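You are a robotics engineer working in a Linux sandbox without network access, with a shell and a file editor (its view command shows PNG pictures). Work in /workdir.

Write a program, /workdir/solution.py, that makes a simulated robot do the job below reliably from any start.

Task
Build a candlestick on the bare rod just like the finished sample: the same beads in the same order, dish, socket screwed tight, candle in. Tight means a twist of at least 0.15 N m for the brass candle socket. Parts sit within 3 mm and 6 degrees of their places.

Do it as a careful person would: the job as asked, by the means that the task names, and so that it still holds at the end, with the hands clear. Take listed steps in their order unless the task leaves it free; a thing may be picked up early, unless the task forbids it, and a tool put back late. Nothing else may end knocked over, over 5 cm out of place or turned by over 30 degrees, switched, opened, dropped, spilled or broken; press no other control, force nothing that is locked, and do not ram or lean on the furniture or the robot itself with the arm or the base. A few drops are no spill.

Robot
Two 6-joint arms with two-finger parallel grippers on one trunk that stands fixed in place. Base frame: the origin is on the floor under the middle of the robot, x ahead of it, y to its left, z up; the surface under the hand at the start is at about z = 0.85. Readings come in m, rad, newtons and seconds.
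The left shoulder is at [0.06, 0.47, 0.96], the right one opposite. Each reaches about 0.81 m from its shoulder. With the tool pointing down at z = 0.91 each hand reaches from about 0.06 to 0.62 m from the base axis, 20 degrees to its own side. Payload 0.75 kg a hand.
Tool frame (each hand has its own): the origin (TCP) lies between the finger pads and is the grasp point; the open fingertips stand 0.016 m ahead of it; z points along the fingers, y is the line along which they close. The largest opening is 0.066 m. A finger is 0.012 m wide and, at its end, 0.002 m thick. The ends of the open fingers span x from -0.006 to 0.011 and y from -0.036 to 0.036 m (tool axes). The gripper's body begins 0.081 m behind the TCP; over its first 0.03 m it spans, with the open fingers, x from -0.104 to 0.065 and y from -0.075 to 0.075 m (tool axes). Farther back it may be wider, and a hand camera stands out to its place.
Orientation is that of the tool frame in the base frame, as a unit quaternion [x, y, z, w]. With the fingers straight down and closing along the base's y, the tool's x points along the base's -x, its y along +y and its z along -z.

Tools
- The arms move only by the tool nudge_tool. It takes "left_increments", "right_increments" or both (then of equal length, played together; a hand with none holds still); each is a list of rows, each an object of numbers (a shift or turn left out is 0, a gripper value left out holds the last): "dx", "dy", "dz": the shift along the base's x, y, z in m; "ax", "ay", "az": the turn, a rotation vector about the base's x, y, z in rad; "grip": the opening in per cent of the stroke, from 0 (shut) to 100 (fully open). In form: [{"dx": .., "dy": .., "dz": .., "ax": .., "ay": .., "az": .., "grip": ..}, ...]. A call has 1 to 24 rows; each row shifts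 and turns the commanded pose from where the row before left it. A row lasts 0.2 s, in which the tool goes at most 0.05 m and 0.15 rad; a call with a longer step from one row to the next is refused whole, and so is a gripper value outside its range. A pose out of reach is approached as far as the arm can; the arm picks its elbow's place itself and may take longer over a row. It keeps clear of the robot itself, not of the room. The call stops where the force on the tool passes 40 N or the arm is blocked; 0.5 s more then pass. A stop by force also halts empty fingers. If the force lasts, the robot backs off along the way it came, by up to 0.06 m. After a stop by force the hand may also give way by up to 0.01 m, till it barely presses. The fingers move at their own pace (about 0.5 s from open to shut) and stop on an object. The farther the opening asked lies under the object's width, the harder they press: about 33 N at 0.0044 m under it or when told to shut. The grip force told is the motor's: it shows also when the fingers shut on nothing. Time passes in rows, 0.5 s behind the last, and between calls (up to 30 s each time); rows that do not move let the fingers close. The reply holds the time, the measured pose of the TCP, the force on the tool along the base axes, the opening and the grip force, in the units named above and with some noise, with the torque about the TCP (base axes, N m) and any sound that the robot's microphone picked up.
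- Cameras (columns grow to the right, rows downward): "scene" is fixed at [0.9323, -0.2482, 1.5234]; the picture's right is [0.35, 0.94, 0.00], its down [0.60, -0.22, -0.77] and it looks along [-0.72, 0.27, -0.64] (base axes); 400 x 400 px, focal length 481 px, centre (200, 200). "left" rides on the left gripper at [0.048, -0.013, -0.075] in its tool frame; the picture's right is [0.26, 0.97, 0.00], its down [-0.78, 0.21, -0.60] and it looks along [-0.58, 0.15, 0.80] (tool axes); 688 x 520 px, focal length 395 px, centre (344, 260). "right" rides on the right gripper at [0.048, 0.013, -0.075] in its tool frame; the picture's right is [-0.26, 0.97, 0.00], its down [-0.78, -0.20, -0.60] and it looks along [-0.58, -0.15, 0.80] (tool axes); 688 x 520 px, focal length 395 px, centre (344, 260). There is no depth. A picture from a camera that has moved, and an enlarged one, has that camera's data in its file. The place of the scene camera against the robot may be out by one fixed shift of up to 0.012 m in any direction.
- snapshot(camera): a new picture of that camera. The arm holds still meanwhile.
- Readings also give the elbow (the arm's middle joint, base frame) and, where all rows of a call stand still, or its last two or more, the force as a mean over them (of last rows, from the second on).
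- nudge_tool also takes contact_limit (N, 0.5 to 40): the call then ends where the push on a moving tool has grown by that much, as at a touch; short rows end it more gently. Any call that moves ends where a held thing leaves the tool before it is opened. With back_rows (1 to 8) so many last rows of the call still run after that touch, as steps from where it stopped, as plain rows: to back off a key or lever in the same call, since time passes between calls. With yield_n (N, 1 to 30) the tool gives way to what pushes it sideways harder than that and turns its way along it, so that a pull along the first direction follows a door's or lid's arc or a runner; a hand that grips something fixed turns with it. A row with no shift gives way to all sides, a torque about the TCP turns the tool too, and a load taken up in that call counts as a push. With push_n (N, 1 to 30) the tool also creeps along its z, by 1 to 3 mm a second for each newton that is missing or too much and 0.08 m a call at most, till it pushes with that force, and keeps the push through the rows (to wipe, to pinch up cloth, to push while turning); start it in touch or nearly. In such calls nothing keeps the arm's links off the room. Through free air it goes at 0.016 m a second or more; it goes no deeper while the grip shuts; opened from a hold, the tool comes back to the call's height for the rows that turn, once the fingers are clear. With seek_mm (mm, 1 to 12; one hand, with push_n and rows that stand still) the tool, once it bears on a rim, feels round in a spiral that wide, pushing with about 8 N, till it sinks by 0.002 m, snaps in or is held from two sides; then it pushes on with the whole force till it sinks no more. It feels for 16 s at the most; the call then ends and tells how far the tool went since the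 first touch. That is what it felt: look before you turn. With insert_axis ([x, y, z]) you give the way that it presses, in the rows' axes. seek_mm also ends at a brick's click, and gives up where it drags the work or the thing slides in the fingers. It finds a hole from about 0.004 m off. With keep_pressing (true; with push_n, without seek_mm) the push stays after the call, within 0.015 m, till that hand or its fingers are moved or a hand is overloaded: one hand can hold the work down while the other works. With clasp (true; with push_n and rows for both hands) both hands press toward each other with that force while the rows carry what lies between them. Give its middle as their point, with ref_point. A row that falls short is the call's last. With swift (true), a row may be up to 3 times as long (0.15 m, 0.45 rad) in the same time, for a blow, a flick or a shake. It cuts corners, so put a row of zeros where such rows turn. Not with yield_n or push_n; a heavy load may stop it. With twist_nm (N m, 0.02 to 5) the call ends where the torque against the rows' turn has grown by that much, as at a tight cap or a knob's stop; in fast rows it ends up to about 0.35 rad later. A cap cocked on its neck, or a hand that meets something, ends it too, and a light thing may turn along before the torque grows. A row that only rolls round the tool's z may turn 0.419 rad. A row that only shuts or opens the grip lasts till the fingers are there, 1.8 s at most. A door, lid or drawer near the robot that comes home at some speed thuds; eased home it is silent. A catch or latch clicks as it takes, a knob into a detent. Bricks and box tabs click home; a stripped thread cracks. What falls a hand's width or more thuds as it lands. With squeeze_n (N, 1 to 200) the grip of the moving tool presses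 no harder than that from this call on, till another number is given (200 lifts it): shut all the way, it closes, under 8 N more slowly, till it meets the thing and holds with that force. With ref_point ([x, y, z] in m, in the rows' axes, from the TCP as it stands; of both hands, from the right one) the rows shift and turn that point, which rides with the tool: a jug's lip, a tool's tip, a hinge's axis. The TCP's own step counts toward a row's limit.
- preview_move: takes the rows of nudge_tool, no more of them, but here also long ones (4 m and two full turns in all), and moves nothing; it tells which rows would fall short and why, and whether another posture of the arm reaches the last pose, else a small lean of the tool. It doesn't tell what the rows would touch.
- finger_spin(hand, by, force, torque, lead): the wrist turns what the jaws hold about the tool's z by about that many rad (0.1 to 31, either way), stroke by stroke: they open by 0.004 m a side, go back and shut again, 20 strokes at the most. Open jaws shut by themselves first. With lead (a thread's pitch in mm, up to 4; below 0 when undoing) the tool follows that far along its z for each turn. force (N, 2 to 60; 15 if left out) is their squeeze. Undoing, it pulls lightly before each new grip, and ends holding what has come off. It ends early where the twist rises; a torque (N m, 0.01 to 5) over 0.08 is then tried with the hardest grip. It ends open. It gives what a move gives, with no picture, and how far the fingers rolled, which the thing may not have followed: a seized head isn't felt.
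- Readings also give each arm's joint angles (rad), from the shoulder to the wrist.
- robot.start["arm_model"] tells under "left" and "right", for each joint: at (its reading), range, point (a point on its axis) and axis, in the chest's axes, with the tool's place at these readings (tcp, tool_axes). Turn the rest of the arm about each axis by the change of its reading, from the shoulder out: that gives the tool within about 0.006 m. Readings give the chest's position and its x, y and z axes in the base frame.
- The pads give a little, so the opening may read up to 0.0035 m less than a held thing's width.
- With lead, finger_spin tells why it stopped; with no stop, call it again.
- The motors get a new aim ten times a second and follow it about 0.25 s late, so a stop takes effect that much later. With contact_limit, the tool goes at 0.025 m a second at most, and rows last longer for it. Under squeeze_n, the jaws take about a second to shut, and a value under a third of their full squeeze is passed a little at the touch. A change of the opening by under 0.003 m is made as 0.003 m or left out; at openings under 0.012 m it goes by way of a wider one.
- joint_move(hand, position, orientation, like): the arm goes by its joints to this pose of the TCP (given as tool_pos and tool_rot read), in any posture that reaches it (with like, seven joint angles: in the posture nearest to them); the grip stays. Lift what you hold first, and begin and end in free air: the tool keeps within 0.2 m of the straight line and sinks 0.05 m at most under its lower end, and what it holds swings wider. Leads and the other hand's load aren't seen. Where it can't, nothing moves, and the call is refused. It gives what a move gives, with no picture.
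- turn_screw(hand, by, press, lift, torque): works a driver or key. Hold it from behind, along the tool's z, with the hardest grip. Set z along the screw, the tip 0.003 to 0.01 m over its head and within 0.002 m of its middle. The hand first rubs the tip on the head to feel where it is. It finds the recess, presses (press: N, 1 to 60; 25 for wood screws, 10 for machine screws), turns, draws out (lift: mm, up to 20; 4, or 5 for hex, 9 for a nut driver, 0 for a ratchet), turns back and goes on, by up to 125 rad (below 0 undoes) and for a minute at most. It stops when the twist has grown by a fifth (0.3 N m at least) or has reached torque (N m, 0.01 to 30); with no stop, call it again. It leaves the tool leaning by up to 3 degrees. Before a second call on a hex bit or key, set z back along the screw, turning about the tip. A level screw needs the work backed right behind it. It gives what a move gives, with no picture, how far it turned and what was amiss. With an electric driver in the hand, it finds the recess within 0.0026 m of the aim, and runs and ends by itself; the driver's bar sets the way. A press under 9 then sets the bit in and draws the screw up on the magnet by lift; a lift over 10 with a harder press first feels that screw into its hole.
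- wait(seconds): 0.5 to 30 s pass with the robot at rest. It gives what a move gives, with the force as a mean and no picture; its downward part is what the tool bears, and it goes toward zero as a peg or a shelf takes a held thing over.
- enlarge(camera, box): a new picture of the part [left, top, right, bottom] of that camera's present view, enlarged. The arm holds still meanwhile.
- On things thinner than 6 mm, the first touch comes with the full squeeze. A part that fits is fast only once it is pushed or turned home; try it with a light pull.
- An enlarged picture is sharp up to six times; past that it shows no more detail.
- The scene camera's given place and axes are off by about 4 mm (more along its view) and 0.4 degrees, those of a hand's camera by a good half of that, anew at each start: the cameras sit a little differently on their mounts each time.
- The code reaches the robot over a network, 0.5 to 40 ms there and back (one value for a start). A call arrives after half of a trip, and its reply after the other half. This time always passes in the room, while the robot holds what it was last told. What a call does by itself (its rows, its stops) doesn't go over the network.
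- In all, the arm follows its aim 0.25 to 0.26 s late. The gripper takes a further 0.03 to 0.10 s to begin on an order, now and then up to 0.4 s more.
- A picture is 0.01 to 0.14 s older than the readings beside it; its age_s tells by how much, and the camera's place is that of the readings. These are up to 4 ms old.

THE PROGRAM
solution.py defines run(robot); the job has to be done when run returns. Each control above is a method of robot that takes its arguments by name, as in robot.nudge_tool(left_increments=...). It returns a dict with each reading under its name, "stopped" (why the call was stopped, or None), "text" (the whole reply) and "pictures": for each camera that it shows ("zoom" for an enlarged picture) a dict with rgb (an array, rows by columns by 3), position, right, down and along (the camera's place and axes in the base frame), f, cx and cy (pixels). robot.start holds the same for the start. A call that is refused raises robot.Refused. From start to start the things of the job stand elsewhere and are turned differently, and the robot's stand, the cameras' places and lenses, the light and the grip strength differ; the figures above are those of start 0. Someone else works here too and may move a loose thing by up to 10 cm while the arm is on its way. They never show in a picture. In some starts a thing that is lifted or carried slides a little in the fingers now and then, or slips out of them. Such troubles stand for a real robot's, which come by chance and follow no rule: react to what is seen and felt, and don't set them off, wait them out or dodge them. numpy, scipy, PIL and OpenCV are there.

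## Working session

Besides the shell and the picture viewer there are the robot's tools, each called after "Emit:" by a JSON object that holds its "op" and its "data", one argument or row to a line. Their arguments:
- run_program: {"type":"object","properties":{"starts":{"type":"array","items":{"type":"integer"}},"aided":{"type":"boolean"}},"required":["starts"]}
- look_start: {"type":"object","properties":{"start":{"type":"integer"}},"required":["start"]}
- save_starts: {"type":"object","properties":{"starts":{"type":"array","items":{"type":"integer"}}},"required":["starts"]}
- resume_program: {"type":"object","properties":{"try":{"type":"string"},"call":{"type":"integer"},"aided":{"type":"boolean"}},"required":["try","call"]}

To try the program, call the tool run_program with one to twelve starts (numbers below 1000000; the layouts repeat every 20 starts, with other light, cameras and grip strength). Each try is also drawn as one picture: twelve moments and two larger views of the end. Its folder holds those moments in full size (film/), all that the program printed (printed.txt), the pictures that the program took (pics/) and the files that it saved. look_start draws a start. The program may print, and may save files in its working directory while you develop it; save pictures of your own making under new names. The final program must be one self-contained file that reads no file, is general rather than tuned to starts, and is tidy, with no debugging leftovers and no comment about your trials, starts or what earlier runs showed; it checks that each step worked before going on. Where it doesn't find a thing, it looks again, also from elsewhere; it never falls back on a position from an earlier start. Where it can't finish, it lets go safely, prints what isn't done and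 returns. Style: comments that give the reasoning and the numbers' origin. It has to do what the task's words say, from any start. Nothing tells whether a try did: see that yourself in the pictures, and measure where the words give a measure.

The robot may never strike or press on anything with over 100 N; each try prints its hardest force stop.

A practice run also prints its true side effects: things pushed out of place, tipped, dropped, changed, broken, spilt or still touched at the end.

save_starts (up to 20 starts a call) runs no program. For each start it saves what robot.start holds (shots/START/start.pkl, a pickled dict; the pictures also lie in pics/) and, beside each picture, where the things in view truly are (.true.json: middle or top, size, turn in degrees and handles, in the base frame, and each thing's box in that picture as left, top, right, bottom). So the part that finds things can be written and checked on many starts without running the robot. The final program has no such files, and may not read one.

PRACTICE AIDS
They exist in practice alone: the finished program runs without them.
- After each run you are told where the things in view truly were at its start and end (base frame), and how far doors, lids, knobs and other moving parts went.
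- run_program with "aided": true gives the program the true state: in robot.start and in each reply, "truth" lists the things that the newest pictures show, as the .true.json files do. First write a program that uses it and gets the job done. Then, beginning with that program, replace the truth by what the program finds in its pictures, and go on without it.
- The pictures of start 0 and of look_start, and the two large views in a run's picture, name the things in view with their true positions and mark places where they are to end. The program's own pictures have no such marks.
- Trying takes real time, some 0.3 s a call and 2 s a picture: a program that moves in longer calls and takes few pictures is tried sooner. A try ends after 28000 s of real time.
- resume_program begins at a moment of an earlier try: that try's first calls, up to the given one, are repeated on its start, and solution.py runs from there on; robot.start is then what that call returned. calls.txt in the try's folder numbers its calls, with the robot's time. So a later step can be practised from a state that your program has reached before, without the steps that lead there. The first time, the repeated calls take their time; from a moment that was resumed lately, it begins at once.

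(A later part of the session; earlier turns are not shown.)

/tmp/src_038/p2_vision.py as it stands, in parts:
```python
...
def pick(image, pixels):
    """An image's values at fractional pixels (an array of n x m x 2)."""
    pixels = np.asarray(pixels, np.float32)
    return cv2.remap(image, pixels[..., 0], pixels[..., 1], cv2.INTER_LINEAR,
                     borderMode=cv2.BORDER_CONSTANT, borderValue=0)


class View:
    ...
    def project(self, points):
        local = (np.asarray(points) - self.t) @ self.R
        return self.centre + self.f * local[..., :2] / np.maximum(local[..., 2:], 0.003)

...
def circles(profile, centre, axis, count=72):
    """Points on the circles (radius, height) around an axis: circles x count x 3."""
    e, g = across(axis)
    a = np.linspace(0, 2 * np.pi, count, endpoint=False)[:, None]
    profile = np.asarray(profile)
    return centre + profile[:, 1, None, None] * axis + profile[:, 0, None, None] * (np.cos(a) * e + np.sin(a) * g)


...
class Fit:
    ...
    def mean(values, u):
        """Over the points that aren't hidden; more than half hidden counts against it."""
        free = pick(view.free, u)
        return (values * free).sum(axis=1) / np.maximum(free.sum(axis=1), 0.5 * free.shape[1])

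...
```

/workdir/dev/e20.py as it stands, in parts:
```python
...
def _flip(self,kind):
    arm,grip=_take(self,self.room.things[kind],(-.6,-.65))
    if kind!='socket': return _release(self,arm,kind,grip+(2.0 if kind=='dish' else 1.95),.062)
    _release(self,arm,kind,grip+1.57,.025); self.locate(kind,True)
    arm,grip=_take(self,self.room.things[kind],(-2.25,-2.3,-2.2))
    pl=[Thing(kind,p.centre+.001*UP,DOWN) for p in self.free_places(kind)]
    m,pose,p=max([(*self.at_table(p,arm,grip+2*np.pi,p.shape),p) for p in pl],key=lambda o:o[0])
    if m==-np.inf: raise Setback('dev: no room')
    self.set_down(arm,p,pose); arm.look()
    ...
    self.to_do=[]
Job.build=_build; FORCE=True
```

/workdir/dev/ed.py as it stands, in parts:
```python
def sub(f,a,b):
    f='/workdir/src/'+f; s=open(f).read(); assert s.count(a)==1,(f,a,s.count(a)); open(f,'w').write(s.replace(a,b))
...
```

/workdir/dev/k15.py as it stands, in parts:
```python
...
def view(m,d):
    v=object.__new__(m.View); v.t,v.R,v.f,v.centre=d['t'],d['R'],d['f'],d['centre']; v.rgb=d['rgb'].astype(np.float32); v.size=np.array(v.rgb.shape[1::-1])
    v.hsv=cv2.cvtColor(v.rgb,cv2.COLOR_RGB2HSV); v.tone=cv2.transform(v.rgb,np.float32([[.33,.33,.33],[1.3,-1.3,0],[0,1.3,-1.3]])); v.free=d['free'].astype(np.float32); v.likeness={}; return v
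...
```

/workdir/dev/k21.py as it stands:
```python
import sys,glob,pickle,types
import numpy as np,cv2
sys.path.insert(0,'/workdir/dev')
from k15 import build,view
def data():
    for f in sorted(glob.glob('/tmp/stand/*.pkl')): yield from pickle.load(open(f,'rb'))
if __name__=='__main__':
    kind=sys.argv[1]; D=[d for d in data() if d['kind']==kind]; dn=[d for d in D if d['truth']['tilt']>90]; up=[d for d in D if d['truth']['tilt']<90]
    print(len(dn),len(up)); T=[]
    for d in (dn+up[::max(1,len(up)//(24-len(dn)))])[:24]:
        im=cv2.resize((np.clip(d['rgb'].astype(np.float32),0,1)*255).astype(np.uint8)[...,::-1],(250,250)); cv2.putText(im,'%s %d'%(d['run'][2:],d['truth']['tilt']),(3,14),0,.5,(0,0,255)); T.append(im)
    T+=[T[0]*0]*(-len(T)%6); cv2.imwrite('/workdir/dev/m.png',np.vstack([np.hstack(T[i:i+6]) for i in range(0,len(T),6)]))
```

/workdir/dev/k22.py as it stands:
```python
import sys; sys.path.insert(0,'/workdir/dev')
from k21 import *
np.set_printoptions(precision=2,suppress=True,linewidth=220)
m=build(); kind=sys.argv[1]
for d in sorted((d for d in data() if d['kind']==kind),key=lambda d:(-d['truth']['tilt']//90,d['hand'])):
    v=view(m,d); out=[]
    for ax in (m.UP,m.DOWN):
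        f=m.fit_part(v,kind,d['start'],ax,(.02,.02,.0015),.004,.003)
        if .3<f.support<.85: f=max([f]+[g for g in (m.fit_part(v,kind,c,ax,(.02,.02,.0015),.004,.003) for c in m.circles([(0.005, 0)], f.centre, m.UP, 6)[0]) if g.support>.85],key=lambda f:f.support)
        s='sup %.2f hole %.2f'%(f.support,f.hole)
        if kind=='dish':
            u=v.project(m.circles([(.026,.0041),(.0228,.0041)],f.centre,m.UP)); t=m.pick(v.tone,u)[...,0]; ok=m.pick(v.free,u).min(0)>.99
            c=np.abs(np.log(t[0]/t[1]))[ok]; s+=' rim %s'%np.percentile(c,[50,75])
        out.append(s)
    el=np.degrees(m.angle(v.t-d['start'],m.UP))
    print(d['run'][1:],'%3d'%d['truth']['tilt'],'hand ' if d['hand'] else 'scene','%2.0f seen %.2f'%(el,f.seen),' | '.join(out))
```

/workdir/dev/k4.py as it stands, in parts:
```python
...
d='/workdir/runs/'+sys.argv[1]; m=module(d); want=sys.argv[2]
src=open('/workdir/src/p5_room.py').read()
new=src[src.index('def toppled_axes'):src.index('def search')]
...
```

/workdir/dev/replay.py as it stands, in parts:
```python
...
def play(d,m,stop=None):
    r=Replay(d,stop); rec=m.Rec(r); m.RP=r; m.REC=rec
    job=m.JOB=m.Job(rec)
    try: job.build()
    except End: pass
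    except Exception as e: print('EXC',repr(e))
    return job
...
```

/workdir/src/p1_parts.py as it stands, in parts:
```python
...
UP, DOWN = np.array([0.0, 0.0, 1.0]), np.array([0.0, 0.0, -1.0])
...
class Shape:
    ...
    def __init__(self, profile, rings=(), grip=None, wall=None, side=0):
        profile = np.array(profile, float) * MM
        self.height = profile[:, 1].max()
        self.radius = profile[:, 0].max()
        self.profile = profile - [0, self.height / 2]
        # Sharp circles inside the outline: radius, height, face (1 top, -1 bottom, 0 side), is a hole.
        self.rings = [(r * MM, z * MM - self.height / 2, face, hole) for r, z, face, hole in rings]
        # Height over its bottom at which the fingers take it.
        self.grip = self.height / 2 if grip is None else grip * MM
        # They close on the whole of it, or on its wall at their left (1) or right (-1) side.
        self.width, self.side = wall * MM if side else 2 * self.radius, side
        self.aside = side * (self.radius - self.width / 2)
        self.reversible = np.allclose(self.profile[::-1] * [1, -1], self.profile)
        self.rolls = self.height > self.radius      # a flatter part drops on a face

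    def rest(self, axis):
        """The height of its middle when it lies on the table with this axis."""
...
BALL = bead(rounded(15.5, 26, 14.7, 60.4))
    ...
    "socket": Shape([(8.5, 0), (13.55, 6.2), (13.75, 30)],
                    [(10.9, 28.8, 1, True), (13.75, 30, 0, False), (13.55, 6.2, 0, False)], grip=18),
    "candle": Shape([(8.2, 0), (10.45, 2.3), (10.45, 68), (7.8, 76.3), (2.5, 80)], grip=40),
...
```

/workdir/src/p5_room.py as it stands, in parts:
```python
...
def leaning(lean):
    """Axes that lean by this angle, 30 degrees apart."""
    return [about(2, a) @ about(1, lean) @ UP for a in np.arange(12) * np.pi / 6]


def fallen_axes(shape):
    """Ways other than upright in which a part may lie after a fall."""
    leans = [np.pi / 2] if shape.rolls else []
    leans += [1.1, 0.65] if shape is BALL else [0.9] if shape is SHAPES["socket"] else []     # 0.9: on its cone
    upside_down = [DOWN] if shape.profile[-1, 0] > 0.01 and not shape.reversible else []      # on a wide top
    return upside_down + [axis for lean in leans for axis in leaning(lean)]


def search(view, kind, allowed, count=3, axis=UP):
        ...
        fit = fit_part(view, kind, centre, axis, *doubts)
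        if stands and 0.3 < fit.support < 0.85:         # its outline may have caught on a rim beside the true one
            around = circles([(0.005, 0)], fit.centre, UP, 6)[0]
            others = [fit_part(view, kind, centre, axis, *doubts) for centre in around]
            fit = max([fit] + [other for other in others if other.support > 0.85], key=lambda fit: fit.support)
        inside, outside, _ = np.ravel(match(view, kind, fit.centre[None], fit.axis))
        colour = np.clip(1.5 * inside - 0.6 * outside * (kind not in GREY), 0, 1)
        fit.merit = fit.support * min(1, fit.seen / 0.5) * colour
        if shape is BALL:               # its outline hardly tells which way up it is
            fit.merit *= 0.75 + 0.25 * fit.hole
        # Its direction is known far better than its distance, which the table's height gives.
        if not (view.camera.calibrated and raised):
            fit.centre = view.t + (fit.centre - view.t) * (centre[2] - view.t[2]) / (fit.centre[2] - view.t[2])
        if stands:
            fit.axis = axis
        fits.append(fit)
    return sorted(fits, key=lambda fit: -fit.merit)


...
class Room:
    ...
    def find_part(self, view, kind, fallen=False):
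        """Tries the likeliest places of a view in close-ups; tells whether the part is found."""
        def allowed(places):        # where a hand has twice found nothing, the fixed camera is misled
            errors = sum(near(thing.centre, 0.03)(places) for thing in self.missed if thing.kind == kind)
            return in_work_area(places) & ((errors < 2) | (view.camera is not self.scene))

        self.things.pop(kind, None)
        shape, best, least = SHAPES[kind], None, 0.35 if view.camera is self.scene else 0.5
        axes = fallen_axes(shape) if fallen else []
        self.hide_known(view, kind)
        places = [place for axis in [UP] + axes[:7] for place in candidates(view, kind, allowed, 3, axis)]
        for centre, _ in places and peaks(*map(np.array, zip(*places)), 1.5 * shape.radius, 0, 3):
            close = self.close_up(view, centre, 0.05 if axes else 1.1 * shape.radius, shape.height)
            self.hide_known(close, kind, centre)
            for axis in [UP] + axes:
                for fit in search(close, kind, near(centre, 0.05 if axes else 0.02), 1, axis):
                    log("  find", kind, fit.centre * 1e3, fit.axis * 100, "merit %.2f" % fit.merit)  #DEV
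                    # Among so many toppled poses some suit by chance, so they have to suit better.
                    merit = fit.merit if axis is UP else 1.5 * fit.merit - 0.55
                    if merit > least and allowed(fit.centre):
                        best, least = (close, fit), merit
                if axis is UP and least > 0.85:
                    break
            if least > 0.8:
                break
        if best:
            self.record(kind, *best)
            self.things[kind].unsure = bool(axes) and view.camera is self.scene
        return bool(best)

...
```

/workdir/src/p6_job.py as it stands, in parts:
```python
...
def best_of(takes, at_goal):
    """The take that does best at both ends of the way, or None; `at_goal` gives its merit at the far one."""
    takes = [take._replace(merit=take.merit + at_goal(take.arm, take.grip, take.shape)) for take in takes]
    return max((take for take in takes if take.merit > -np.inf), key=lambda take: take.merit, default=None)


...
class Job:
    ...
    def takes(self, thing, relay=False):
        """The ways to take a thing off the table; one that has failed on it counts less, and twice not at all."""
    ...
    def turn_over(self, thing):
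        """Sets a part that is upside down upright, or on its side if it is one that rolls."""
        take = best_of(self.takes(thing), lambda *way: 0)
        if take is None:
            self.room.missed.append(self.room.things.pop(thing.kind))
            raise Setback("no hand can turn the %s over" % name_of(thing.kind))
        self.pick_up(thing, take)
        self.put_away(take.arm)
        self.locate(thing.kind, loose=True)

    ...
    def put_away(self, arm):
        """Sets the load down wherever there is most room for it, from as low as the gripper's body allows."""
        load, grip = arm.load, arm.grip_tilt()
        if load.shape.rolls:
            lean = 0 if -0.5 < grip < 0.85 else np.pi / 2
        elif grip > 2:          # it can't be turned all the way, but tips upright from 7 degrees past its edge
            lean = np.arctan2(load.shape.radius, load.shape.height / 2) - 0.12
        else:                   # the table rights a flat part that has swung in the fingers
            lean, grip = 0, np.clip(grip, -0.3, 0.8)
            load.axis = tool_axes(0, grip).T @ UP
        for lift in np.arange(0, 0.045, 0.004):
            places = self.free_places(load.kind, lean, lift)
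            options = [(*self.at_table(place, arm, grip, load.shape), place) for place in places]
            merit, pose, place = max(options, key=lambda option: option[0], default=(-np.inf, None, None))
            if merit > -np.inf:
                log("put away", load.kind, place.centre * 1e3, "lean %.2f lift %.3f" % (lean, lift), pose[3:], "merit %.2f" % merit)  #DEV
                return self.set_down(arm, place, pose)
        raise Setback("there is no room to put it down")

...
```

```bash
cd /workdir; python3 dev/k22.py teal 2>&1 | cut -c1-150; python3 dev/k22.py socket 2>&1 | cut -c1-150
```

```text
39_start42 180 scene 38 seen 1.00 sup 0.75 hole 0.00 | sup 0.99 hole 0.88
39_start44 180 scene 34 seen 1.00 sup 0.96 hole 0.00 | sup 0.99 hole 0.79
39_start47 180 scene 41 seen 1.00 sup 1.00 hole 0.00 | sup 1.00 hole 0.67
39_start51 180 scene 34 seen 1.00 sup 1.00 hole 0.00 | sup 1.00 hole 0.88
39_start42 180 hand  24 seen 1.00 sup 0.15 hole 1.00 | sup 0.96 hole 1.00
39_start44 180 hand  15 seen 1.00 sup 0.35 hole 0.25 | sup 0.97 hole 1.00
39_start44 180 hand  12 seen 1.00 sup 0.35 hole 1.00 | sup 1.00 hole 1.00
39_start47 180 hand  17 seen 1.00 sup 0.29 hole 1.00 | sup 0.99 hole 1.00
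39_start47 180 hand  13 seen 1.00 sup 0.39 hole 1.00 | sup 1.00 hole 1.00
39_start51 180 hand  12 seen 1.00 sup 0.35 hole 1.00 | sup 1.00 hole 1.00
39_start51 180 hand  14 seen 1.00 sup 0.30 hole 1.00 | sup 1.00 hole 1.00
39_start42   0 scene 38 seen 1.00 sup 1.00 hole 1.00 | sup 0.15 hole 1.00
37_start41   0 hand  54 seen 1.00 sup 0.98 hole 1.00 | sup 0.21 hole 0.79
37_start42   0 hand  45 seen 1.00 sup 1.00 hole 1.00 | sup 0.09 hole 1.00
37_start43   0 hand  52 seen 1.00 sup 1.00 hole 1.00 | sup 0.08 hole 1.00
37_start44   0 hand  55 seen 1.00 sup 0.99 hole 1.00 | sup 0.11 hole 1.00
37_start45   0 hand  44 seen 1.00 sup 0.97 hole 1.00 | sup 0.09 hole 0.58
37_start46   0 hand  55 seen 1.00 sup 0.94 hole 0.71 | sup 0.09 hole 0.67
37_start47   0 hand  51 seen 1.00 sup 0.99 hole 0.92 | sup 0.10 hole 0.88
37_start48   0 hand  54 seen 1.00 sup 1.00 hole 1.00 | sup 0.12 hole 1.00
37_start49   0 hand  53 seen 1.00 sup 0.93 hole 1.00 | sup 0.12 hole 1.00
37_start56   0 hand  45 seen 1.00 sup 0.99 hole 1.00 | sup 0.12 hole 1.00
38_start43   0 hand  52 seen 1.00 sup 1.00 hole 1.00 | sup 0.08 hole 1.00
38_start50   0 hand  50 seen 1.00 sup 1.00 hole 1.00 | sup 0.15 hole 1.00
38_start51   0 hand  50 seen 1.00 sup 1.00 hole 1.00 | sup 0.09 hole 1.00
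38_start52   0 hand  53 seen 1.00 sup 1.00 hole 1.00 | sup 0.21 hole 1.00
38_start53   0 hand  54 seen 1.00 sup 1.00 hole 1.00 | sup 0.09 hole 1.00
38_start54   0 hand  59 seen 1.00 sup 0.99 hole 1.00 | sup 0.11 hole 0.96
38_start55   0 hand  43 seen 1.00 sup 0.98 hole 1.00 | sup 0.16 hole 1.00
38_start57   0 hand  51 seen 1.00 sup 0.99 hole 0.71 | sup 0.45 hole 0.12
39_start42   0 hand  24 seen 1.00 sup 0.98 hole 1.00 | sup 0.13 hole 1.00
39_start44   0 hand  18 seen 1.00 sup 0.99 hole 1.00 | sup 0.25 hole 1.00
39_start47   0 hand  20 seen 1.00 sup 0.99 hole 1.00 | sup 0.37 hole 0.62
39_start51   0 hand  17 seen 1.00 sup 0.88 hole 1.00 | sup 0.34 hole 1.00
37_start45   0 scene 40 seen 1.00 sup 1.00 hole 0.96 | sup 1.00 hole 1.00
37_start41   0 hand  53 seen 1.00 sup 0.95 hole 0.75 | sup 0.71 hole 1.00
37_start42   0 hand  68 seen 0.45 sup 0.96 hole 0.65 | sup 0.71 hole 1.00
37_start42   0 hand  51 seen 1.00 sup 0.98 hole 0.94 | sup 0.65 hole 1.00
37_start43   0 hand  64 seen 1.00 sup 0.96 hole 0.62 | sup 0.77 hole 1.00
37_start44   0 hand  70 seen 1.00 sup 0.97 hole 0.54 | sup 0.77 hole 1.00
37_start44   0 hand  54 seen 1.00 sup 0.93 hole 0.94 | sup 0.76 hole 1.00
37_start45   0 hand  51 seen 1.00 sup 0.70 hole 0.71 | sup 0.74 hole 1.00
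37_start45   0 hand  51 seen 1.00 sup 0.71 hole 0.73 | sup 0.72 hole 1.00
37_start45   0 hand  50 seen 1.00 sup 0.75 hole 0.75 | sup 0.74 hole 1.00
37_start46   0 hand  64 seen 0.65 sup 0.97 hole 1.00 | sup 0.69 hole 1.00
37_start46   0 hand  61 seen 1.00 sup 0.98 hole 0.60 | sup 0.70 hole 1.00
37_start47   0 hand  50 seen 1.00 sup 0.97 hole 1.00 | sup 0.78 hole 1.00
37_start48   0 hand  53 seen 1.00 sup 0.99 hole 0.96 | sup 0.75 hole 1.00
37_start49   0 hand  67 seen 1.00 sup 0.94 hole 0.48 | sup 0.75 hole 1.00
37_start49   0 hand  65 seen 0.54 sup 0.94 hole 0.76 | sup 0.69 hole 1.00
37_start49   0 hand  58 seen 0.75 sup 0.97 hole 0.42 | sup 0.68 hole 1.00
37_start49   0 hand  52 seen 1.00 sup 0.97 hole 0.96 | sup 0.69 hole 1.00
37_start56   0 hand  64 seen 0.65 sup 1.00 hole 0.23 | sup 0.68 hole 1.00
37_start56   0 hand  60 seen 0.65 sup 0.67 hole 0.86 | sup 0.87 hole 1.00
37_start56   0 hand  52 seen 1.00 sup 0.96 hole 0.73 | sup 0.69 hole 1.00
38_start43   0 hand  64 seen 1.00 sup 0.98 hole 0.60 | sup 0.72 hole 1.00
38_start43   0 hand  49 seen 1.00 sup 1.00 hole 0.81 | sup 0.70 hole 1.00
38_start50   0 hand  52 seen 1.00 sup 0.93 hole 0.77 | sup 0.68 hole 1.00
38_start51   0 hand  51 seen 1.00 sup 0.99 hole 0.81 | sup 0.66 hole 1.00
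38_start52   0 hand  52 seen 1.00 sup 0.96 hole 1.00 | sup 0.66 hole 1.00
38_start53   0 hand  69 seen 1.00 sup 0.98 hole 0.54 | sup 0.66 hole 1.00
38_start53   0 hand  52 seen 1.00 sup 0.98 hole 0.71 | sup 0.70 hole 1.00
38_start54   0 hand  70 seen 0.85 sup 0.99 hole 0.54 | sup 0.81 hole 1.00
38_start54   0 hand  57 seen 1.00 sup 0.96 hole 0.65 | sup 0.57 hole 1.00
38_start55   0 hand  58 seen 0.48 sup 1.00 hole 0.59 | sup 0.89 hole 1.00
38_start55   0 hand  52 seen 1.00 sup 0.97 hole 1.00 | sup 0.75 hole 1.00
38_start57   0 hand  68 seen 1.00 sup 1.00 hole 0.44 | sup 0.79 hole 1.00
38_start57   0 hand  71 seen 1.00 sup 1.00 hole 0.56 | sup 0.80 hole 1.00
38_start57   0 hand  64 seen 1.00 sup 0.95 hole 0.52 | sup 0.66 hole 1.00
39_start42   0 hand  13 seen 1.00 sup 0.96 hole 0.88 | sup 0.79 hole 1.00
39_start42   0 hand  24 seen 0.59 sup 0.92 hole 0.62 | sup 0.80 hole 1.00
39_start42   0 hand  17 seen 1.00 sup 0.97 hole 0.58 | sup 0.86 hole 1.00
39_start44   0 hand  26 seen 0.53 sup 1.00 hole 0.96 | sup 0.71 hole 1.00
39_start44   0 hand  45 seen 0.79 sup 1.00 hole 0.97 | sup 0.87 hole 1.00
39_start44   0 hand  45 seen 0.67 sup 1.00 hole 0.96 | sup 0.89 hole 1.00
```

```bash
cd /workdir; cat > /tmp/e.py <<'E'
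import sys; sys.path.insert(0,'/workdir/dev')
from ed import *
sub('p1_parts.py','''        self.rolls = self.height > self.radius      # a flatter part drops on a face
''','''        self.rolls = self.height > self.radius      # a flatter part drops on a face
        self.lands_on_head = self.profile[-1, 0] > 0.01 and not self.reversible
''')
sub('p1_parts.py','''[(10.9, 28.8, 1, True), (13.75, 30, 0, False), (13.55, 6.2, 0, False)], grip=18),''',
'''[(10.9, 28.8, 1, True), (3.2, 0, -1, True), (13.75, 30, 0, False), (13.55, 6.2, 0, False)], 18),''')
sub('p5_room.py','''    upside_down = [DOWN] if shape.profile[-1, 0] > 0.01 and not shape.reversible else []      # on a wide top
    return upside_down + [axis for lean in leans for axis in leaning(lean)]
''','''    return [DOWN] * bool(shape.lands_on_head) + [axis for lean in leans for axis in leaning(lean)]


def shows_hollow(view, centre):
    """Whether the dish's hollow side is up: its rim is then a quarter brighter or darker than what
    lies just inside, while the marbling of its underside makes 6 %."""
    pixels = view.project(circles([(0.026, 0.0041), (0.0228, 0.0041)], centre, UP))
    rim, inside = pick(view.tone, pixels)[:, pick(view.free, pixels).min(axis=0) > 0.99, 0]
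    return len(rim) < 12 or np.mean(np.abs(rim - inside) > 0.065 * (rim + inside)) > 0.25
''')
sub('p5_room.py','''        if shape is BALL:               # its outline hardly tells which way up it is
            fit.merit *= 0.75 + 0.25 * fit.hole
''','''        if shape is BALL or (stands and shape.lands_on_head):       # the outline hardly tells which way up it is
            fit.merit *= 0.75 + 0.25 * (shows_hollow(view, fit.centre) == (axis is UP) if kind == "dish" else fit.hole)
''')
sub('p5_room.py','''merit = fit.merit if axis is UP else 1.5 * fit.merit - 0.55''','''merit = fit.merit if axis is UP or axis is DOWN else 1.5 * fit.merit - 0.55''')
sub('p6_job.py','''        take = best_of(self.takes(thing), lambda *way: 0)
''','''        take = best_of(self.takes(thing), lambda _, grip, __: -4 * grip)    # 0.1 rad more make it drop 8 mm farther
''')
sub('p6_job.py','np.arange(0, 0.045, 0.004)','np.arange(0, 0.06, 0.004)')
E
python3 /tmp/e.py; sed -i 's/FORCE=True/FORCE=False/; s/p.centre+.001\*UP/p.centre+.0055*UP/; s/(-2.25,-2.3,-2.2))/(-2.25,-2.2))/; s/for kind in (.dish.,.teal.,.socket.)/for kind in ("socket","teal","dish")/' dev/e20.py; dev/mk.sh dev/e20.py dev/e16.py
```

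```text
(no output)
```

Emit:
{"op": "run_program", "data": {
  "starts": [51,42,44,47,53],
  "aided": true
}}

```text
start 51: the program ran to its end; ended at 290 s after 196 calls; force stops 0; side effects: none; picture: runs/040_start51/film.png
truly, at the start (base frame, m): candlestick foot middle [0.365, 0.063, 0.939], turned -91.0 degrees; teal cone bead middle [0.316, -0.132, 0.86], turned 136.0 degrees; yellow ball bead middle [0.409, 0.189, 0.863], turned 135.0 degrees; purple ring bead middle [0.511, -0.01, 0.857], turned -82.0 degrees; pink drum bead middle [0.331, 0.192, 0.861], turned -65.0 degrees; black disc bead middle [0.311, -0.035, 0.856], turned -90.0 degrees; orange spindle bead middle [0.303, 0.305, 0.86], turned 175.0 degrees; green ball bead middle [0.418, -0.11, 0.863], turned -169.0 degrees; grey drip dish middle [0.489, 0.17, 0.855], turned -87.0 degrees; cream candle middle [0.391, -0.273, 0.89], turned 109.0 degrees; brass candle socket middle [0.515, -0.235, 0.865], turned -159.0 degrees; finished sample candlestick middle [0.428, 0.297, 0.98], turned -87.0 degrees; blue ball bead middle [0.406, -0.03, 0.863], turned -90.0 degrees; candle block middle [0.488, -0.12, 0.862], turned -90.0 degrees; clean paper cup middle [0.59, 0.335, 0.892], turned -95.0 degrees; clean paper cup middle [0.6, 0.24, 0.892], turned -40.0 degrees
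truly, at the end (base frame, m): candlestick foot middle [0.365, 0.063, 0.939], turned -91.0 degrees; teal cone bead middle [0.382, -0.197, 0.86], turned 126.0 degrees; yellow ball bead middle [0.409, 0.189, 0.863], turned 135.0 degrees; purple ring bead middle [0.511, -0.01, 0.857], turned -82.0 degrees; pink drum bead middle [0.331, 0.192, 0.861], turned -65.0 degrees; black disc bead middle [0.311, -0.035, 0.856], turned -90.0 degrees; orange spindle bead middle [0.303, 0.305, 0.86], turned 175.0 degrees; green ball bead middle [0.418, -0.11, 0.863], turned -169.0 degrees; grey drip dish middle [0.294, -0.125, 0.855], turned -136.0 degrees; cream candle middle [0.391, -0.273, 0.89], turned 109.0 degrees; brass candle socket middle [0.508, -0.217, 0.864], turned -11.0 degrees; finished sample candlestick middle [0.428, 0.297, 0.98], turned -87.0 degrees
truly, parts that move: scale tare button slides from 0 (shut) to 2 (open) mm: -0 at the start, -0 to -0 on the way, -0 at the end

start 42: the program ran to its end; ended at 131 s after 95 calls; force stops 0; side effects: none; picture: runs/040_start42/film.png
truly, at the start (base frame, m): candlestick foot middle [0.354, 0.037, 0.939], turned -87.0 degrees; teal cone bead middle [0.349, -0.198, 0.86], turned -87.0 degrees; yellow ball bead middle [0.287, 0.149, 0.863], turned -47.0 degrees; purple ring bead middle [0.44, -0.087, 0.857], turned 125.0 degrees; pink drum bead middle [0.249, 0.225, 0.861], turned -59.0 degrees; black disc bead middle [0.291, -0.069, 0.856], turned 178.0 degrees; orange spindle bead middle [0.355, 0.139, 0.86], turned -93.0 degrees; green ball bead middle [0.302, -0.315, 0.863], turned 63.0 degrees; grey drip dish middle [0.444, 0.141, 0.855], turned -89.0 degrees; cream candle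 middle [0.314, -0.128, 0.89], turned 7.0 degrees; brass candle socket middle [0.393, -0.266, 0.865], turned -164.0 degrees; blue ball bead middle [0.356, -0.08, 0.863], turned -90.0 degrees; finished sample candlestick middle [0.41, 0.256, 0.98], turned -85.0 degrees; candle block middle [0.438, -0.17, 0.862], turned -90.0 degrees; red ring bead middle [0.452, 0.03, 0.857], turned -90.0 degrees; clean paper cup middle [0.55, 0.0, 0.892], turned -80.0 degrees
truly, at the end (base frame, m): candlestick foot middle [0.354, 0.037, 0.939], turned -87.0 degrees; teal cone bead middle [0.349, -0.198, 0.86], turned -87.0 degrees; yellow ball bead middle [0.287, 0.149, 0.863], turned -47.0 degrees; purple ring bead middle [0.44, -0.087, 0.857], turned 125.0 degrees; pink drum bead middle [0.249, 0.225, 0.861], turned -59.0 degrees; black disc bead middle [0.291, -0.069, 0.856], turned 178.0 degrees; orange spindle bead middle [0.355, 0.139, 0.86], turned -93.0 degrees; green ball bead middle [0.302, -0.315, 0.863], turned 63.0 degrees; grey drip dish middle [0.444, 0.141, 0.855], turned -89.0 degrees; cream candle middle [0.314, -0.128, 0.89], turned 7.0 degrees; brass candle socket middle [0.33, 0.244, 0.865], turned -111.0 degrees; finished sample candlestick middle [0.41, 0.256, 0.98], turned -85.0 degrees; candle block middle [0.438, -0.17, 0.862], turned -90.0 degrees; blue ball bead middle [0.356, -0.08, 0.863], turned -90.0 degrees; clean paper cup middle [0.54, 0.285, 0.892], turned -95.0 degrees; scale tare button middle [0.544, -0.235, 0.869], slid to -0.0 (shut 0.0, open 0.002)
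truly, parts that move: scale tare button slides from 0 (shut) to 2 (open) mm: -0 at the start, -0 to -0 on the way, -0 at the end

start 44: the program ran to its end; ended at 236 s after 168 calls; force stops 0; side effects: none; picture: runs/040_start44/film.png
truly, at the start (base frame, m): candlestick foot middle [0.32, -0.03, 0.939], turned -97.0 degrees; teal cone bead middle [0.312, -0.348, 0.86], turned -11.0 degrees; yellow ball bead middle [0.274, 0.245, 0.863], turned 101.0 degrees; purple ring bead middle [0.471, -0.152, 0.857], turned -83.0 degrees; pink drum bead middle [0.379, 0.116, 0.861], turned 168.0 degrees; black disc bead middle [0.279, -0.136, 0.856], turned -93.0 degrees; orange spindle bead middle [0.292, 0.091, 0.86], turned -97.0 degrees; green ball bead middle [0.267, -0.213, 0.863], turned -6.0 degrees; grey drip dish middle [0.446, 0.101, 0.854], turned -4.0 degrees; cream candle middle [0.295, -0.274, 0.89], turned -43.0 degrees; brass candle socket middle [0.405, -0.297, 0.865], turned 151.0 degrees; finished sample candlestick middle [0.404, 0.215, 0.98], turned -75.0 degrees; blue ball bead middle [0.356, -0.13, 0.863], turned -90.0 degrees; red ring bead middle [0.452, -0.02, 0.857], turned -90.0 degrees; candle block middle [0.438, -0.22, 0.862], turned -90.0 degrees; clean paper cup middle [0.54, 0.235, 0.892], turned -95.0 degrees
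truly, at the end (base frame, m): candlestick foot middle [0.32, -0.03, 0.939], turned -97.0 degrees; teal cone bead middle [0.278, 0.178, 0.86], turned -139.0 degrees; yellow ball bead middle [0.274, 0.245, 0.863], turned 101.0 degrees; purple ring bead middle [0.471, -0.152, 0.857], turned -83.0 degrees; pink drum bead middle [0.379, 0.116, 0.861], turned 168.0 degrees; black disc bead middle [0.279, -0.136, 0.856], turned -93.0 degrees; orange spindle bead middle [0.292, 0.091, 0.86], turned -97.0 degrees; green ball bead middle [0.267, -0.213, 0.863], turned -6.0 degrees; grey drip dish middle [0.403, 0.05, 0.855], turned 38.0 degrees; cream candle middle [0.295, -0.274, 0.89], turned -43.0 degrees; brass candle socket middle [0.376, -0.203, 0.865], turned 149.0 degrees; finished sample candlestick middle [0.404, 0.215, 0.98], turned -75.0 degrees; candle block middle [0.438, -0.22, 0.862], turned -90.0 degrees; blue ball bead middle [0.356, -0.13, 0.863], turned -90.0 degrees; scale tare button middle [0.544, -0.285, 0.869], slid to -0.0 (shut 0.0, open 0.002); clean paper cup middle [0.54, 0.235, 0.892], turned -95.0 degrees
truly, parts that move: scale tare button slides from 0 (shut) to 2 (open) mm: -0 at the start, -0 to -0 on the way, -0 at the end

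start 47: the program ran to its end; ended at 191 s after 129 calls; force stops 0; side effects: none; picture: runs/040_start47/film.png
truly, at the start (base frame, m): candlestick foot middle [0.406, -0.045, 0.939], turned -94.0 degrees; teal cone bead middle [0.357, -0.311, 0.86], turned -25.0 degrees; yellow ball bead middle [0.399, 0.051, 0.863], turned 32.0 degrees; purple ring bead middle [0.473, -0.158, 0.857], turned -100.0 degrees; pink drum bead middle [0.503, 0.06, 0.861], turned -13.0 degrees; black disc bead middle [0.35, -0.189, 0.856], turned -88.0 degrees; orange spindle bead middle [0.303, -0.109, 0.86], turned 108.0 degrees; green ball bead middle [0.504, -0.342, 0.863], turned -44.0 degrees; grey drip dish middle [0.306, 0.162, 0.854], turned 88.0 degrees; cream candle middle [0.454, -0.429, 0.89], turned -119.0 degrees; brass candle socket middle [0.329, -0.458, 0.865], turned -165.0 degrees; blue ball bead middle [0.406, -0.18, 0.863], turned -90.0 degrees; finished sample candlestick middle [0.45, 0.166, 0.98], turned -76.0 degrees; candle block middle [0.488, -0.27, 0.862], turned -90.0 degrees; red ring bead middle [0.502, -0.07, 0.857], turned -90.0 degrees; clean paper cup middle [0.6, -0.1, 0.892], turned -80.0 degrees
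truly, at the end (base frame, m): candlestick foot middle [0.406, -0.045, 0.939], turned -94.0 degrees; teal cone bead middle [0.37, -0.246, 0.86], turned -34.0 degrees; yellow ball bead middle [0.399, 0.051, 0.863], turned 32.0 degrees; purple ring bead middle [0.473, -0.158, 0.857], turned -100.0 degrees; pink drum bead middle [0.503, 0.06, 0.861], turned -13.0 degrees; black disc bead middle [0.35, -0.189, 0.856], turned -88.0 degrees; orange spindle bead middle [0.303, -0.109, 0.86], turned 108.0 degrees; green ball bead middle [0.504, -0.342, 0.863], turned -44.0 degrees; grey drip dish middle [0.306, 0.162, 0.854], turned 88.0 degrees; cream candle middle [0.454, -0.429, 0.89], turned -119.0 degrees; brass candle socket middle [0.3, -0.525, 0.865], turned -165.0 degrees; finished sample candlestick middle [0.45, 0.166, 0.98], turned -76.0 degrees; blue ball bead middle [0.406, -0.18, 0.863], turned -90.0 degrees; candle block middle [0.488, -0.27, 0.862], turned -90.0 degrees
truly, parts that move: scale tare button slides from 0 (shut) to 2 (open) mm: -0 at the start, -0 to -0 on the way, -0 at the end

start 53: the program ran to its end; ended at 324 s after 226 calls; force stops 0; side effects: stick dish is still touched; picture: runs/040_start53/film.png
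truly, at the start (base frame, m): candlestick foot middle [0.318, -0.067, 0.939], turned -21.0 degrees; teal cone bead middle [0.291, -0.279, 0.86], turned -17.0 degrees; yellow ball bead middle [0.304, 0.15, 0.863], turned 85.0 degrees; purple ring bead middle [0.444, -0.139, 0.857], turned -80.0 degrees; pink drum bead middle [0.282, 0.061, 0.861], turned 72.0 degrees; black disc bead middle [0.269, -0.18, 0.856], turned -85.0 degrees; orange spindle bead middle [0.352, 0.042, 0.86], turned -88.0 degrees; green ball bead middle [0.414, -0.362, 0.863], turned 61.0 degrees; grey drip dish middle [0.444, 0.015, 0.855], turned -88.0 degrees; cream candle middle [0.256, -0.374, 0.89], turned -108.0 degrees; brass candle socket middle [0.378, -0.297, 0.865], turned 139.0 degrees; finished sample candlestick middle [0.416, 0.148, 0.98], turned -79.0 degrees; blue ball bead middle [0.356, -0.18, 0.863], turned -90.0 degrees; candle block middle [0.438, -0.27, 0.862], turned -90.0 degrees; red ring bead middle [0.452, -0.07, 0.857], turned -90.0 degrees; clean paper cup middle [0.55, -0.1, 0.892], turned -80.0 degrees
truly, at the end (base frame, m): candlestick foot middle [0.318, -0.067, 0.939], turned -21.0 degrees; teal cone bead middle [0.326, -0.25, 0.86], turned 85.0 degrees; yellow ball bead middle [0.304, 0.15, 0.863], turned 85.0 degrees; purple ring bead middle [0.444, -0.139, 0.857], turned -80.0 degrees; pink drum bead middle [0.282, 0.061, 0.861], turned 72.0 degrees; black disc bead middle [0.269, -0.18, 0.856], turned -85.0 degrees; orange spindle bead middle [0.352, 0.042, 0.86], turned -88.0 degrees; green ball bead middle [0.414, -0.362, 0.863], turned 61.0 degrees; grey drip dish middle [0.206, 0.361, 1.129], turned 79.0 degrees; cream candle middle [0.256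, -0.374, 0.89], turned -108.0 degrees; brass candle socket middle [0.317, -0.353, 0.864], turned -150.0 degrees; blue ball bead middle [0.356, -0.18, 0.863], turned -90.0 degrees; candle block middle [0.438, -0.27, 0.862], turned -90.0 degrees; finished sample candlestick middle [0.416, 0.148, 0.98], turned -79.0 degrees; scale tare button middle [0.544, -0.335, 0.869], slid to -0.0 (shut 0.0, open 0.002)
truly, parts that move: scale tare button slides from 0 (shut) to 2 (open) mm: -0 at the start, -0 to -0 on the way, -0 at the end
Stopped: max() iterable argument is empty. Not done: beads, dish, socket, candle.
Setback: there is no room to put it down.
Setback: there is no room to put it down.
Setback: there is no room to put it down.
```

```bash
cd /workdir; for s in 51 42 44 47 53; do echo == $s; grep -E "RESULT|put away|^pick|SETBACK|Error" runs/040_start$s/log.txt | cut -c1-170; done
```

```text
== 51
pick socket right yaw -0.93 tilt -0.65 [ 513.5 -236.4  865. ] (array([-1.2, -0.1,  0. ]), np.float64(0.87)) 1 miss 0.51
RESULT setback dev: no take
pick teal right yaw 1.72 tilt -0.60 [ 314.9 -133.3  860. ] (array([-0.1,  0.2,  0. ]), np.float64(0.93)) 3 miss 0.56
RESULT flipped teal (array([ 320., -115.,  860.]), 180) 115
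RESULT found teal [ 318.5 -116.6  860. ] [   0.    0. -100.] (array([ 320., -115.,  860.]), 180) 120
pick teal right yaw 1.94 tilt -0.74 [ 318.3 -115.8  860. ] (array([0., 0., 0.]), np.float64(0.99)) 3 miss 0.6
put away teal [ 400.  -200.   908.3] lean 1.07 lift 0.032 [-0.   1.3] merit 1.36
RESULT found teal [ 380.  -198.5  860. ] [  0.   0. 100.] (array([ 382., -197.,  860.]), 0) 147
pick dish left yaw -3.01 tilt -0.60 [487.4 168.8 854.1] (array([ 0. , -0.4, -0. ]), np.float64(0.95)) 3 miss 0.42
RESULT flipped dish (array([ 316., -116.,  854.]), 180) 167
RESULT found dish [ 313.7 -117.5  854.1] [   0.    0. -100.] (array([ 316., -116.,  854.]), 180) 172
pick dish right yaw 1.85 tilt -0.64 [ 314.4 -117.6  854.1] (array([0., 0., 0.]), np.float64(0.93)) 3 miss 0.6
put away dish [ 325.  -125.   893.8] lean 1.30 lift 0.016 [0.  1.2] merit 1.31
RESULT found dish [ 291.5 -126.2  854.1] [  0.   0. 100.] (array([ 294., -125.,  855.]), 0) 196
== 42
pick socket right yaw 0.14 tilt -0.60 [ 396.8 -265.   865. ] (array([-2.6, -1.5,  0. ]), np.float64(0.84)) 1 miss 0.93
RESULT setback dev: no room
put away socket [325.  225.  903.8] lean 1.57 lift 0.040 [1. 1.] merit 1.07
pick teal right yaw -0.15 tilt -0.60 [ 353.3 -197.5  860.1] (array([ 0. , -0.3, -0.1]), np.float64(0.88)) 2 miss 0.91
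RESULT setback things have been moved
RESULT setback dev: no take
== 44
pick socket right yaw 0.77 tilt -0.60 [ 403.1 -297.5  865. ] False 0 miss 0.38
RESULT setback it isn't where it was
pick teal right yaw 0.05 tilt -0.65 [ 310.9 -348.8  860. ] (array([0.2, 0.6, 0. ]), np.float64(0.96)) 1 miss 0.51
RESULT flipped teal (array([254., 154., 860.]), 180) 90
RESULT found teal [251.4 153.8 860. ] [   0.    0. -100.] (array([254., 154., 860.]), 180) 95
pick teal left yaw -0.73 tilt -0.74 [251.4 153.9 860. ] (array([0., 0., 0.]), np.float64(0.98)) 4 miss 0.51
put away teal [300.  175.  908.3] lean 1.07 lift 0.032 [0.  1.3] merit 1.32
RESULT setback stopped in row 1 (left hand): the held thing left the tool; the commanded pose is now the measured one
RESULT found teal [247.2 161.5 860. ] [   0.    0. -100.] (array([250., 162., 860.]), 180) 117
pick teal left yaw -1.63 tilt -0.74 [247.2 161.1 860. ] (array([0., 0., 0.]), np.float64(0.94)) 2 miss 0.51
put away teal [300.  175.  908.3] lean 1.07 lift 0.032 [0.  1.3] merit 1.32
RESULT found teal [274.8 178.1 860. ] [  0.   0. 100.] (array([278., 178., 860.]), 0) 144
pick dish left yaw -2.77 tilt -0.60 [442.6 101.3 854.1] (array([ 0.3, -0.6, -0. ]), np.float64(0.96)) 2 miss 0.54
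RESULT setback dev: no room
put away dish [400.   50.  854.1] lean 0.00 lift 0.000 [-2.  -0.3] merit 0.91
== 47
pick socket right yaw -0.16 tilt -0.60 [ 333. -460.  865.] False 1 miss 1.29
RESULT setback it isn't where it was
pick teal right yaw 2.08 tilt -0.65 [ 361.  -313.9  860. ] (array([-0.7, -1.1,  0. ]), np.float64(0.97)) 2 miss 1.27
RESULT flipped teal (array([301.,   3., 860.]), 180) 88
RESULT found teal [304.   -0.9 860. ] [   0.    0. -100.] (array([301.,   3., 860.]), 180) 93
pick teal right yaw 2.69 tilt -0.74 [305.5   2.1 860. ] (array([0., 0., 0.]), np.float64(0.95)) 2 miss 1.23
put away teal [ 400.  -250.   908.3] lean 1.07 lift 0.032 [0.  1.3] merit 1.38
RESULT found teal [ 372.7 -248.2  860. ] [  0.   0. 100.] (array([ 370., -246.,  860.]), 0) 123
pick dish left yaw -1.30 tilt -0.60 [306.5 159.9 854.1] False 1 miss 0.68
RESULT setback it isn't where it was
== 53
pick socket right yaw 0.39 tilt -0.60 [ 382.8 -295.8  865. ] (array([-0.5, -0.8,  0. ]), np.float64(0.86)) 2 miss 0.76
pick socket right yaw 1.37 tilt -0.63 [ 348.5 -338.5  863.7] (array([0., 0., 0.]), np.float64(0.94)) 2 miss 0.75
RESULT flipped socket (array([ 343., -352.,  865.]), 180) 114
RESULT found socket [ 352.  -349.9  863.8] [-98.6 -16.6  -0.1] (array([ 343., -352.,  865.]), 180) 119
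pick socket right yaw 3.31 tilt -0.02 [ 352.  -349.9  863.8] False 1 miss 0.81
RESULT setback it isn't where it was
RESULT found socket [ 347.8 -350.3  865. ] [   0.    0. -100.] (array([ 343., -352.,  865.]), 180) 125
pick socket right yaw -0.11 tilt -0.64 [ 347.4 -351.3  865. ] (array([0., 0., 0.]), np.float64(0.82)) 2 miss 0.79
put away socket [ 325.  -350.   867.8] lean 1.57 lift 0.004 [2.1 0.9] merit 0.71
RESULT found socket [ 322.1 -352.3  863.8] [-57.5  81.8   0.1] (array([ 317., -353.,  864.]), 88) 153
pick teal right yaw 0.58 tilt -0.60 [ 295.4 -278.2  860. ] (array([-0.4, -0. ,  0. ]), np.float64(1.0)) 2 miss 0.8
RESULT flipped teal (array([ 313., -250.,  860.]), 180) 174
RESULT found teal [ 317.7 -249.   860. ] [   0.    0. -100.] (array([ 313., -250.,  860.]), 180) 179
pick teal right yaw 2.31 tilt -0.74 [ 317.  -248.4  860. ] (array([0., 0., 0.]), np.float64(0.98)) 2 miss 0.8
put away teal [ 350.  -250.   908.3] lean 1.07 lift 0.032 [0.  1.3] merit 1.37
RESULT found teal [ 330.1 -249.6  860. ] [  0.   0. 100.] (array([ 326., -250.,  860.]), 0) 205
pick dish left yaw -3.36 tilt -0.60 [446.8  15.4 854.1] (array([-0.6, -0.9,  0. ]), np.float64(0.93)) 3 miss 0.36
    _flip(self,kind); log('RESULT flipped',kind,_truth(self,kind),self.robot.n)
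ValueError: max() iterable argument is empty
SETBACK put_away (<<run_path>.Arm object at 0x7f473ccce3c0>,) there is no room to put it down 219
SETBACK put_away (<<run_path>.Arm object at 0x7f473ccce3c0>,) there is no room to put it down 221
SETBACK put_away (<<run_path>.Arm object at 0x7f473ccce3c0>,) there is no room to put it down 222
```

```bash
cd /workdir; export OMP_NUM_THREADS=1; sed -i 's/m.REC=rec/m.REC=rec/' dev/replay.py; python3 dev/k20.py 040_start53; python3 dev/k21.py socket; python3 dev/k22.py socket | head -5; grep -n "find socket" runs/040_start53/log.txt | sed -n '38,140p' | awk '{print}' | sort -k2,2 -t'm' | tail -0; awk '/RESULT flipped socket/,/put away socket/' runs/040_start53/log.txt | grep -E "100\.\]|-100|RESULT|pick|merit 0.[89]" | cut -c1-150
```

```text
040_start53 10; 3 42
40_start53 180 scene 46 seen 1.00 sup 0.76 hole 0.02 | sup 1.00 hole 0.25
40_start53 180 hand  18 seen 1.00 sup 0.35 hole 0.15 | sup 0.95 hole 0.71
40_start53 180 hand  19 seen 1.00 sup 0.48 hole 0.00 | sup 0.96 hole 0.42
37_start45   0 scene 40 seen 1.00 sup 1.00 hole 0.96 | sup 1.00 hole 0.25
37_start41   0 hand  53 seen 1.00 sup 0.95 hole 0.75 | sup 0.65 hole 0.25
RESULT flipped socket (array([ 343., -352.,  865.]), 180) 114
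  find socket [ 353.4 -349.6  865. ] [  0.   0. 100.] merit 0.58
  find socket [ 347.4 -350.7  865. ] [   0.    0. -100.] merit 0.82
  find socket [ 346.  -351.   863.8] [98.7 16.  -0. ] merit 0.94
  find socket [ 346.  -350.9  863.8] [98.2 19.1 -0. ] merit 0.95
  find socket [ 352.  -349.9  863.8] [-98.6 -16.6  -0.1] merit 0.96
  find socket [ 352.  -349.8  863.8] [-98.1 -19.5  -0. ] merit 0.95
RESULT found socket [ 352.  -349.9  863.8] [-98.6 -16.6  -0.1] (array([ 343., -352.,  865.]), 180) 119
pick socket right yaw 3.31 tilt -0.02 [ 352.  -349.9  863.8] False 1 miss 0.81
  find socket [ 349.2 -351.4  865. ] [  0.   0. 100.] merit 0.28
  find socket [ 347.8 -350.3  865. ] [   0.    0. -100.] merit 0.88
  find socket [ 351.2 -353.2  863.8] [-100.   -2.    0.] merit 0.14
RESULT setback it isn't where it was
RESULT found socket [ 347.8 -350.3  865. ] [   0.    0. -100.] (array([ 343., -352.,  865.]), 180) 125
pick socket right yaw -0.11 tilt -0.64 [ 347.4 -351.3  865. ] (array([0., 0., 0.]), np.float64(0.82)) 2 miss 0.79
```

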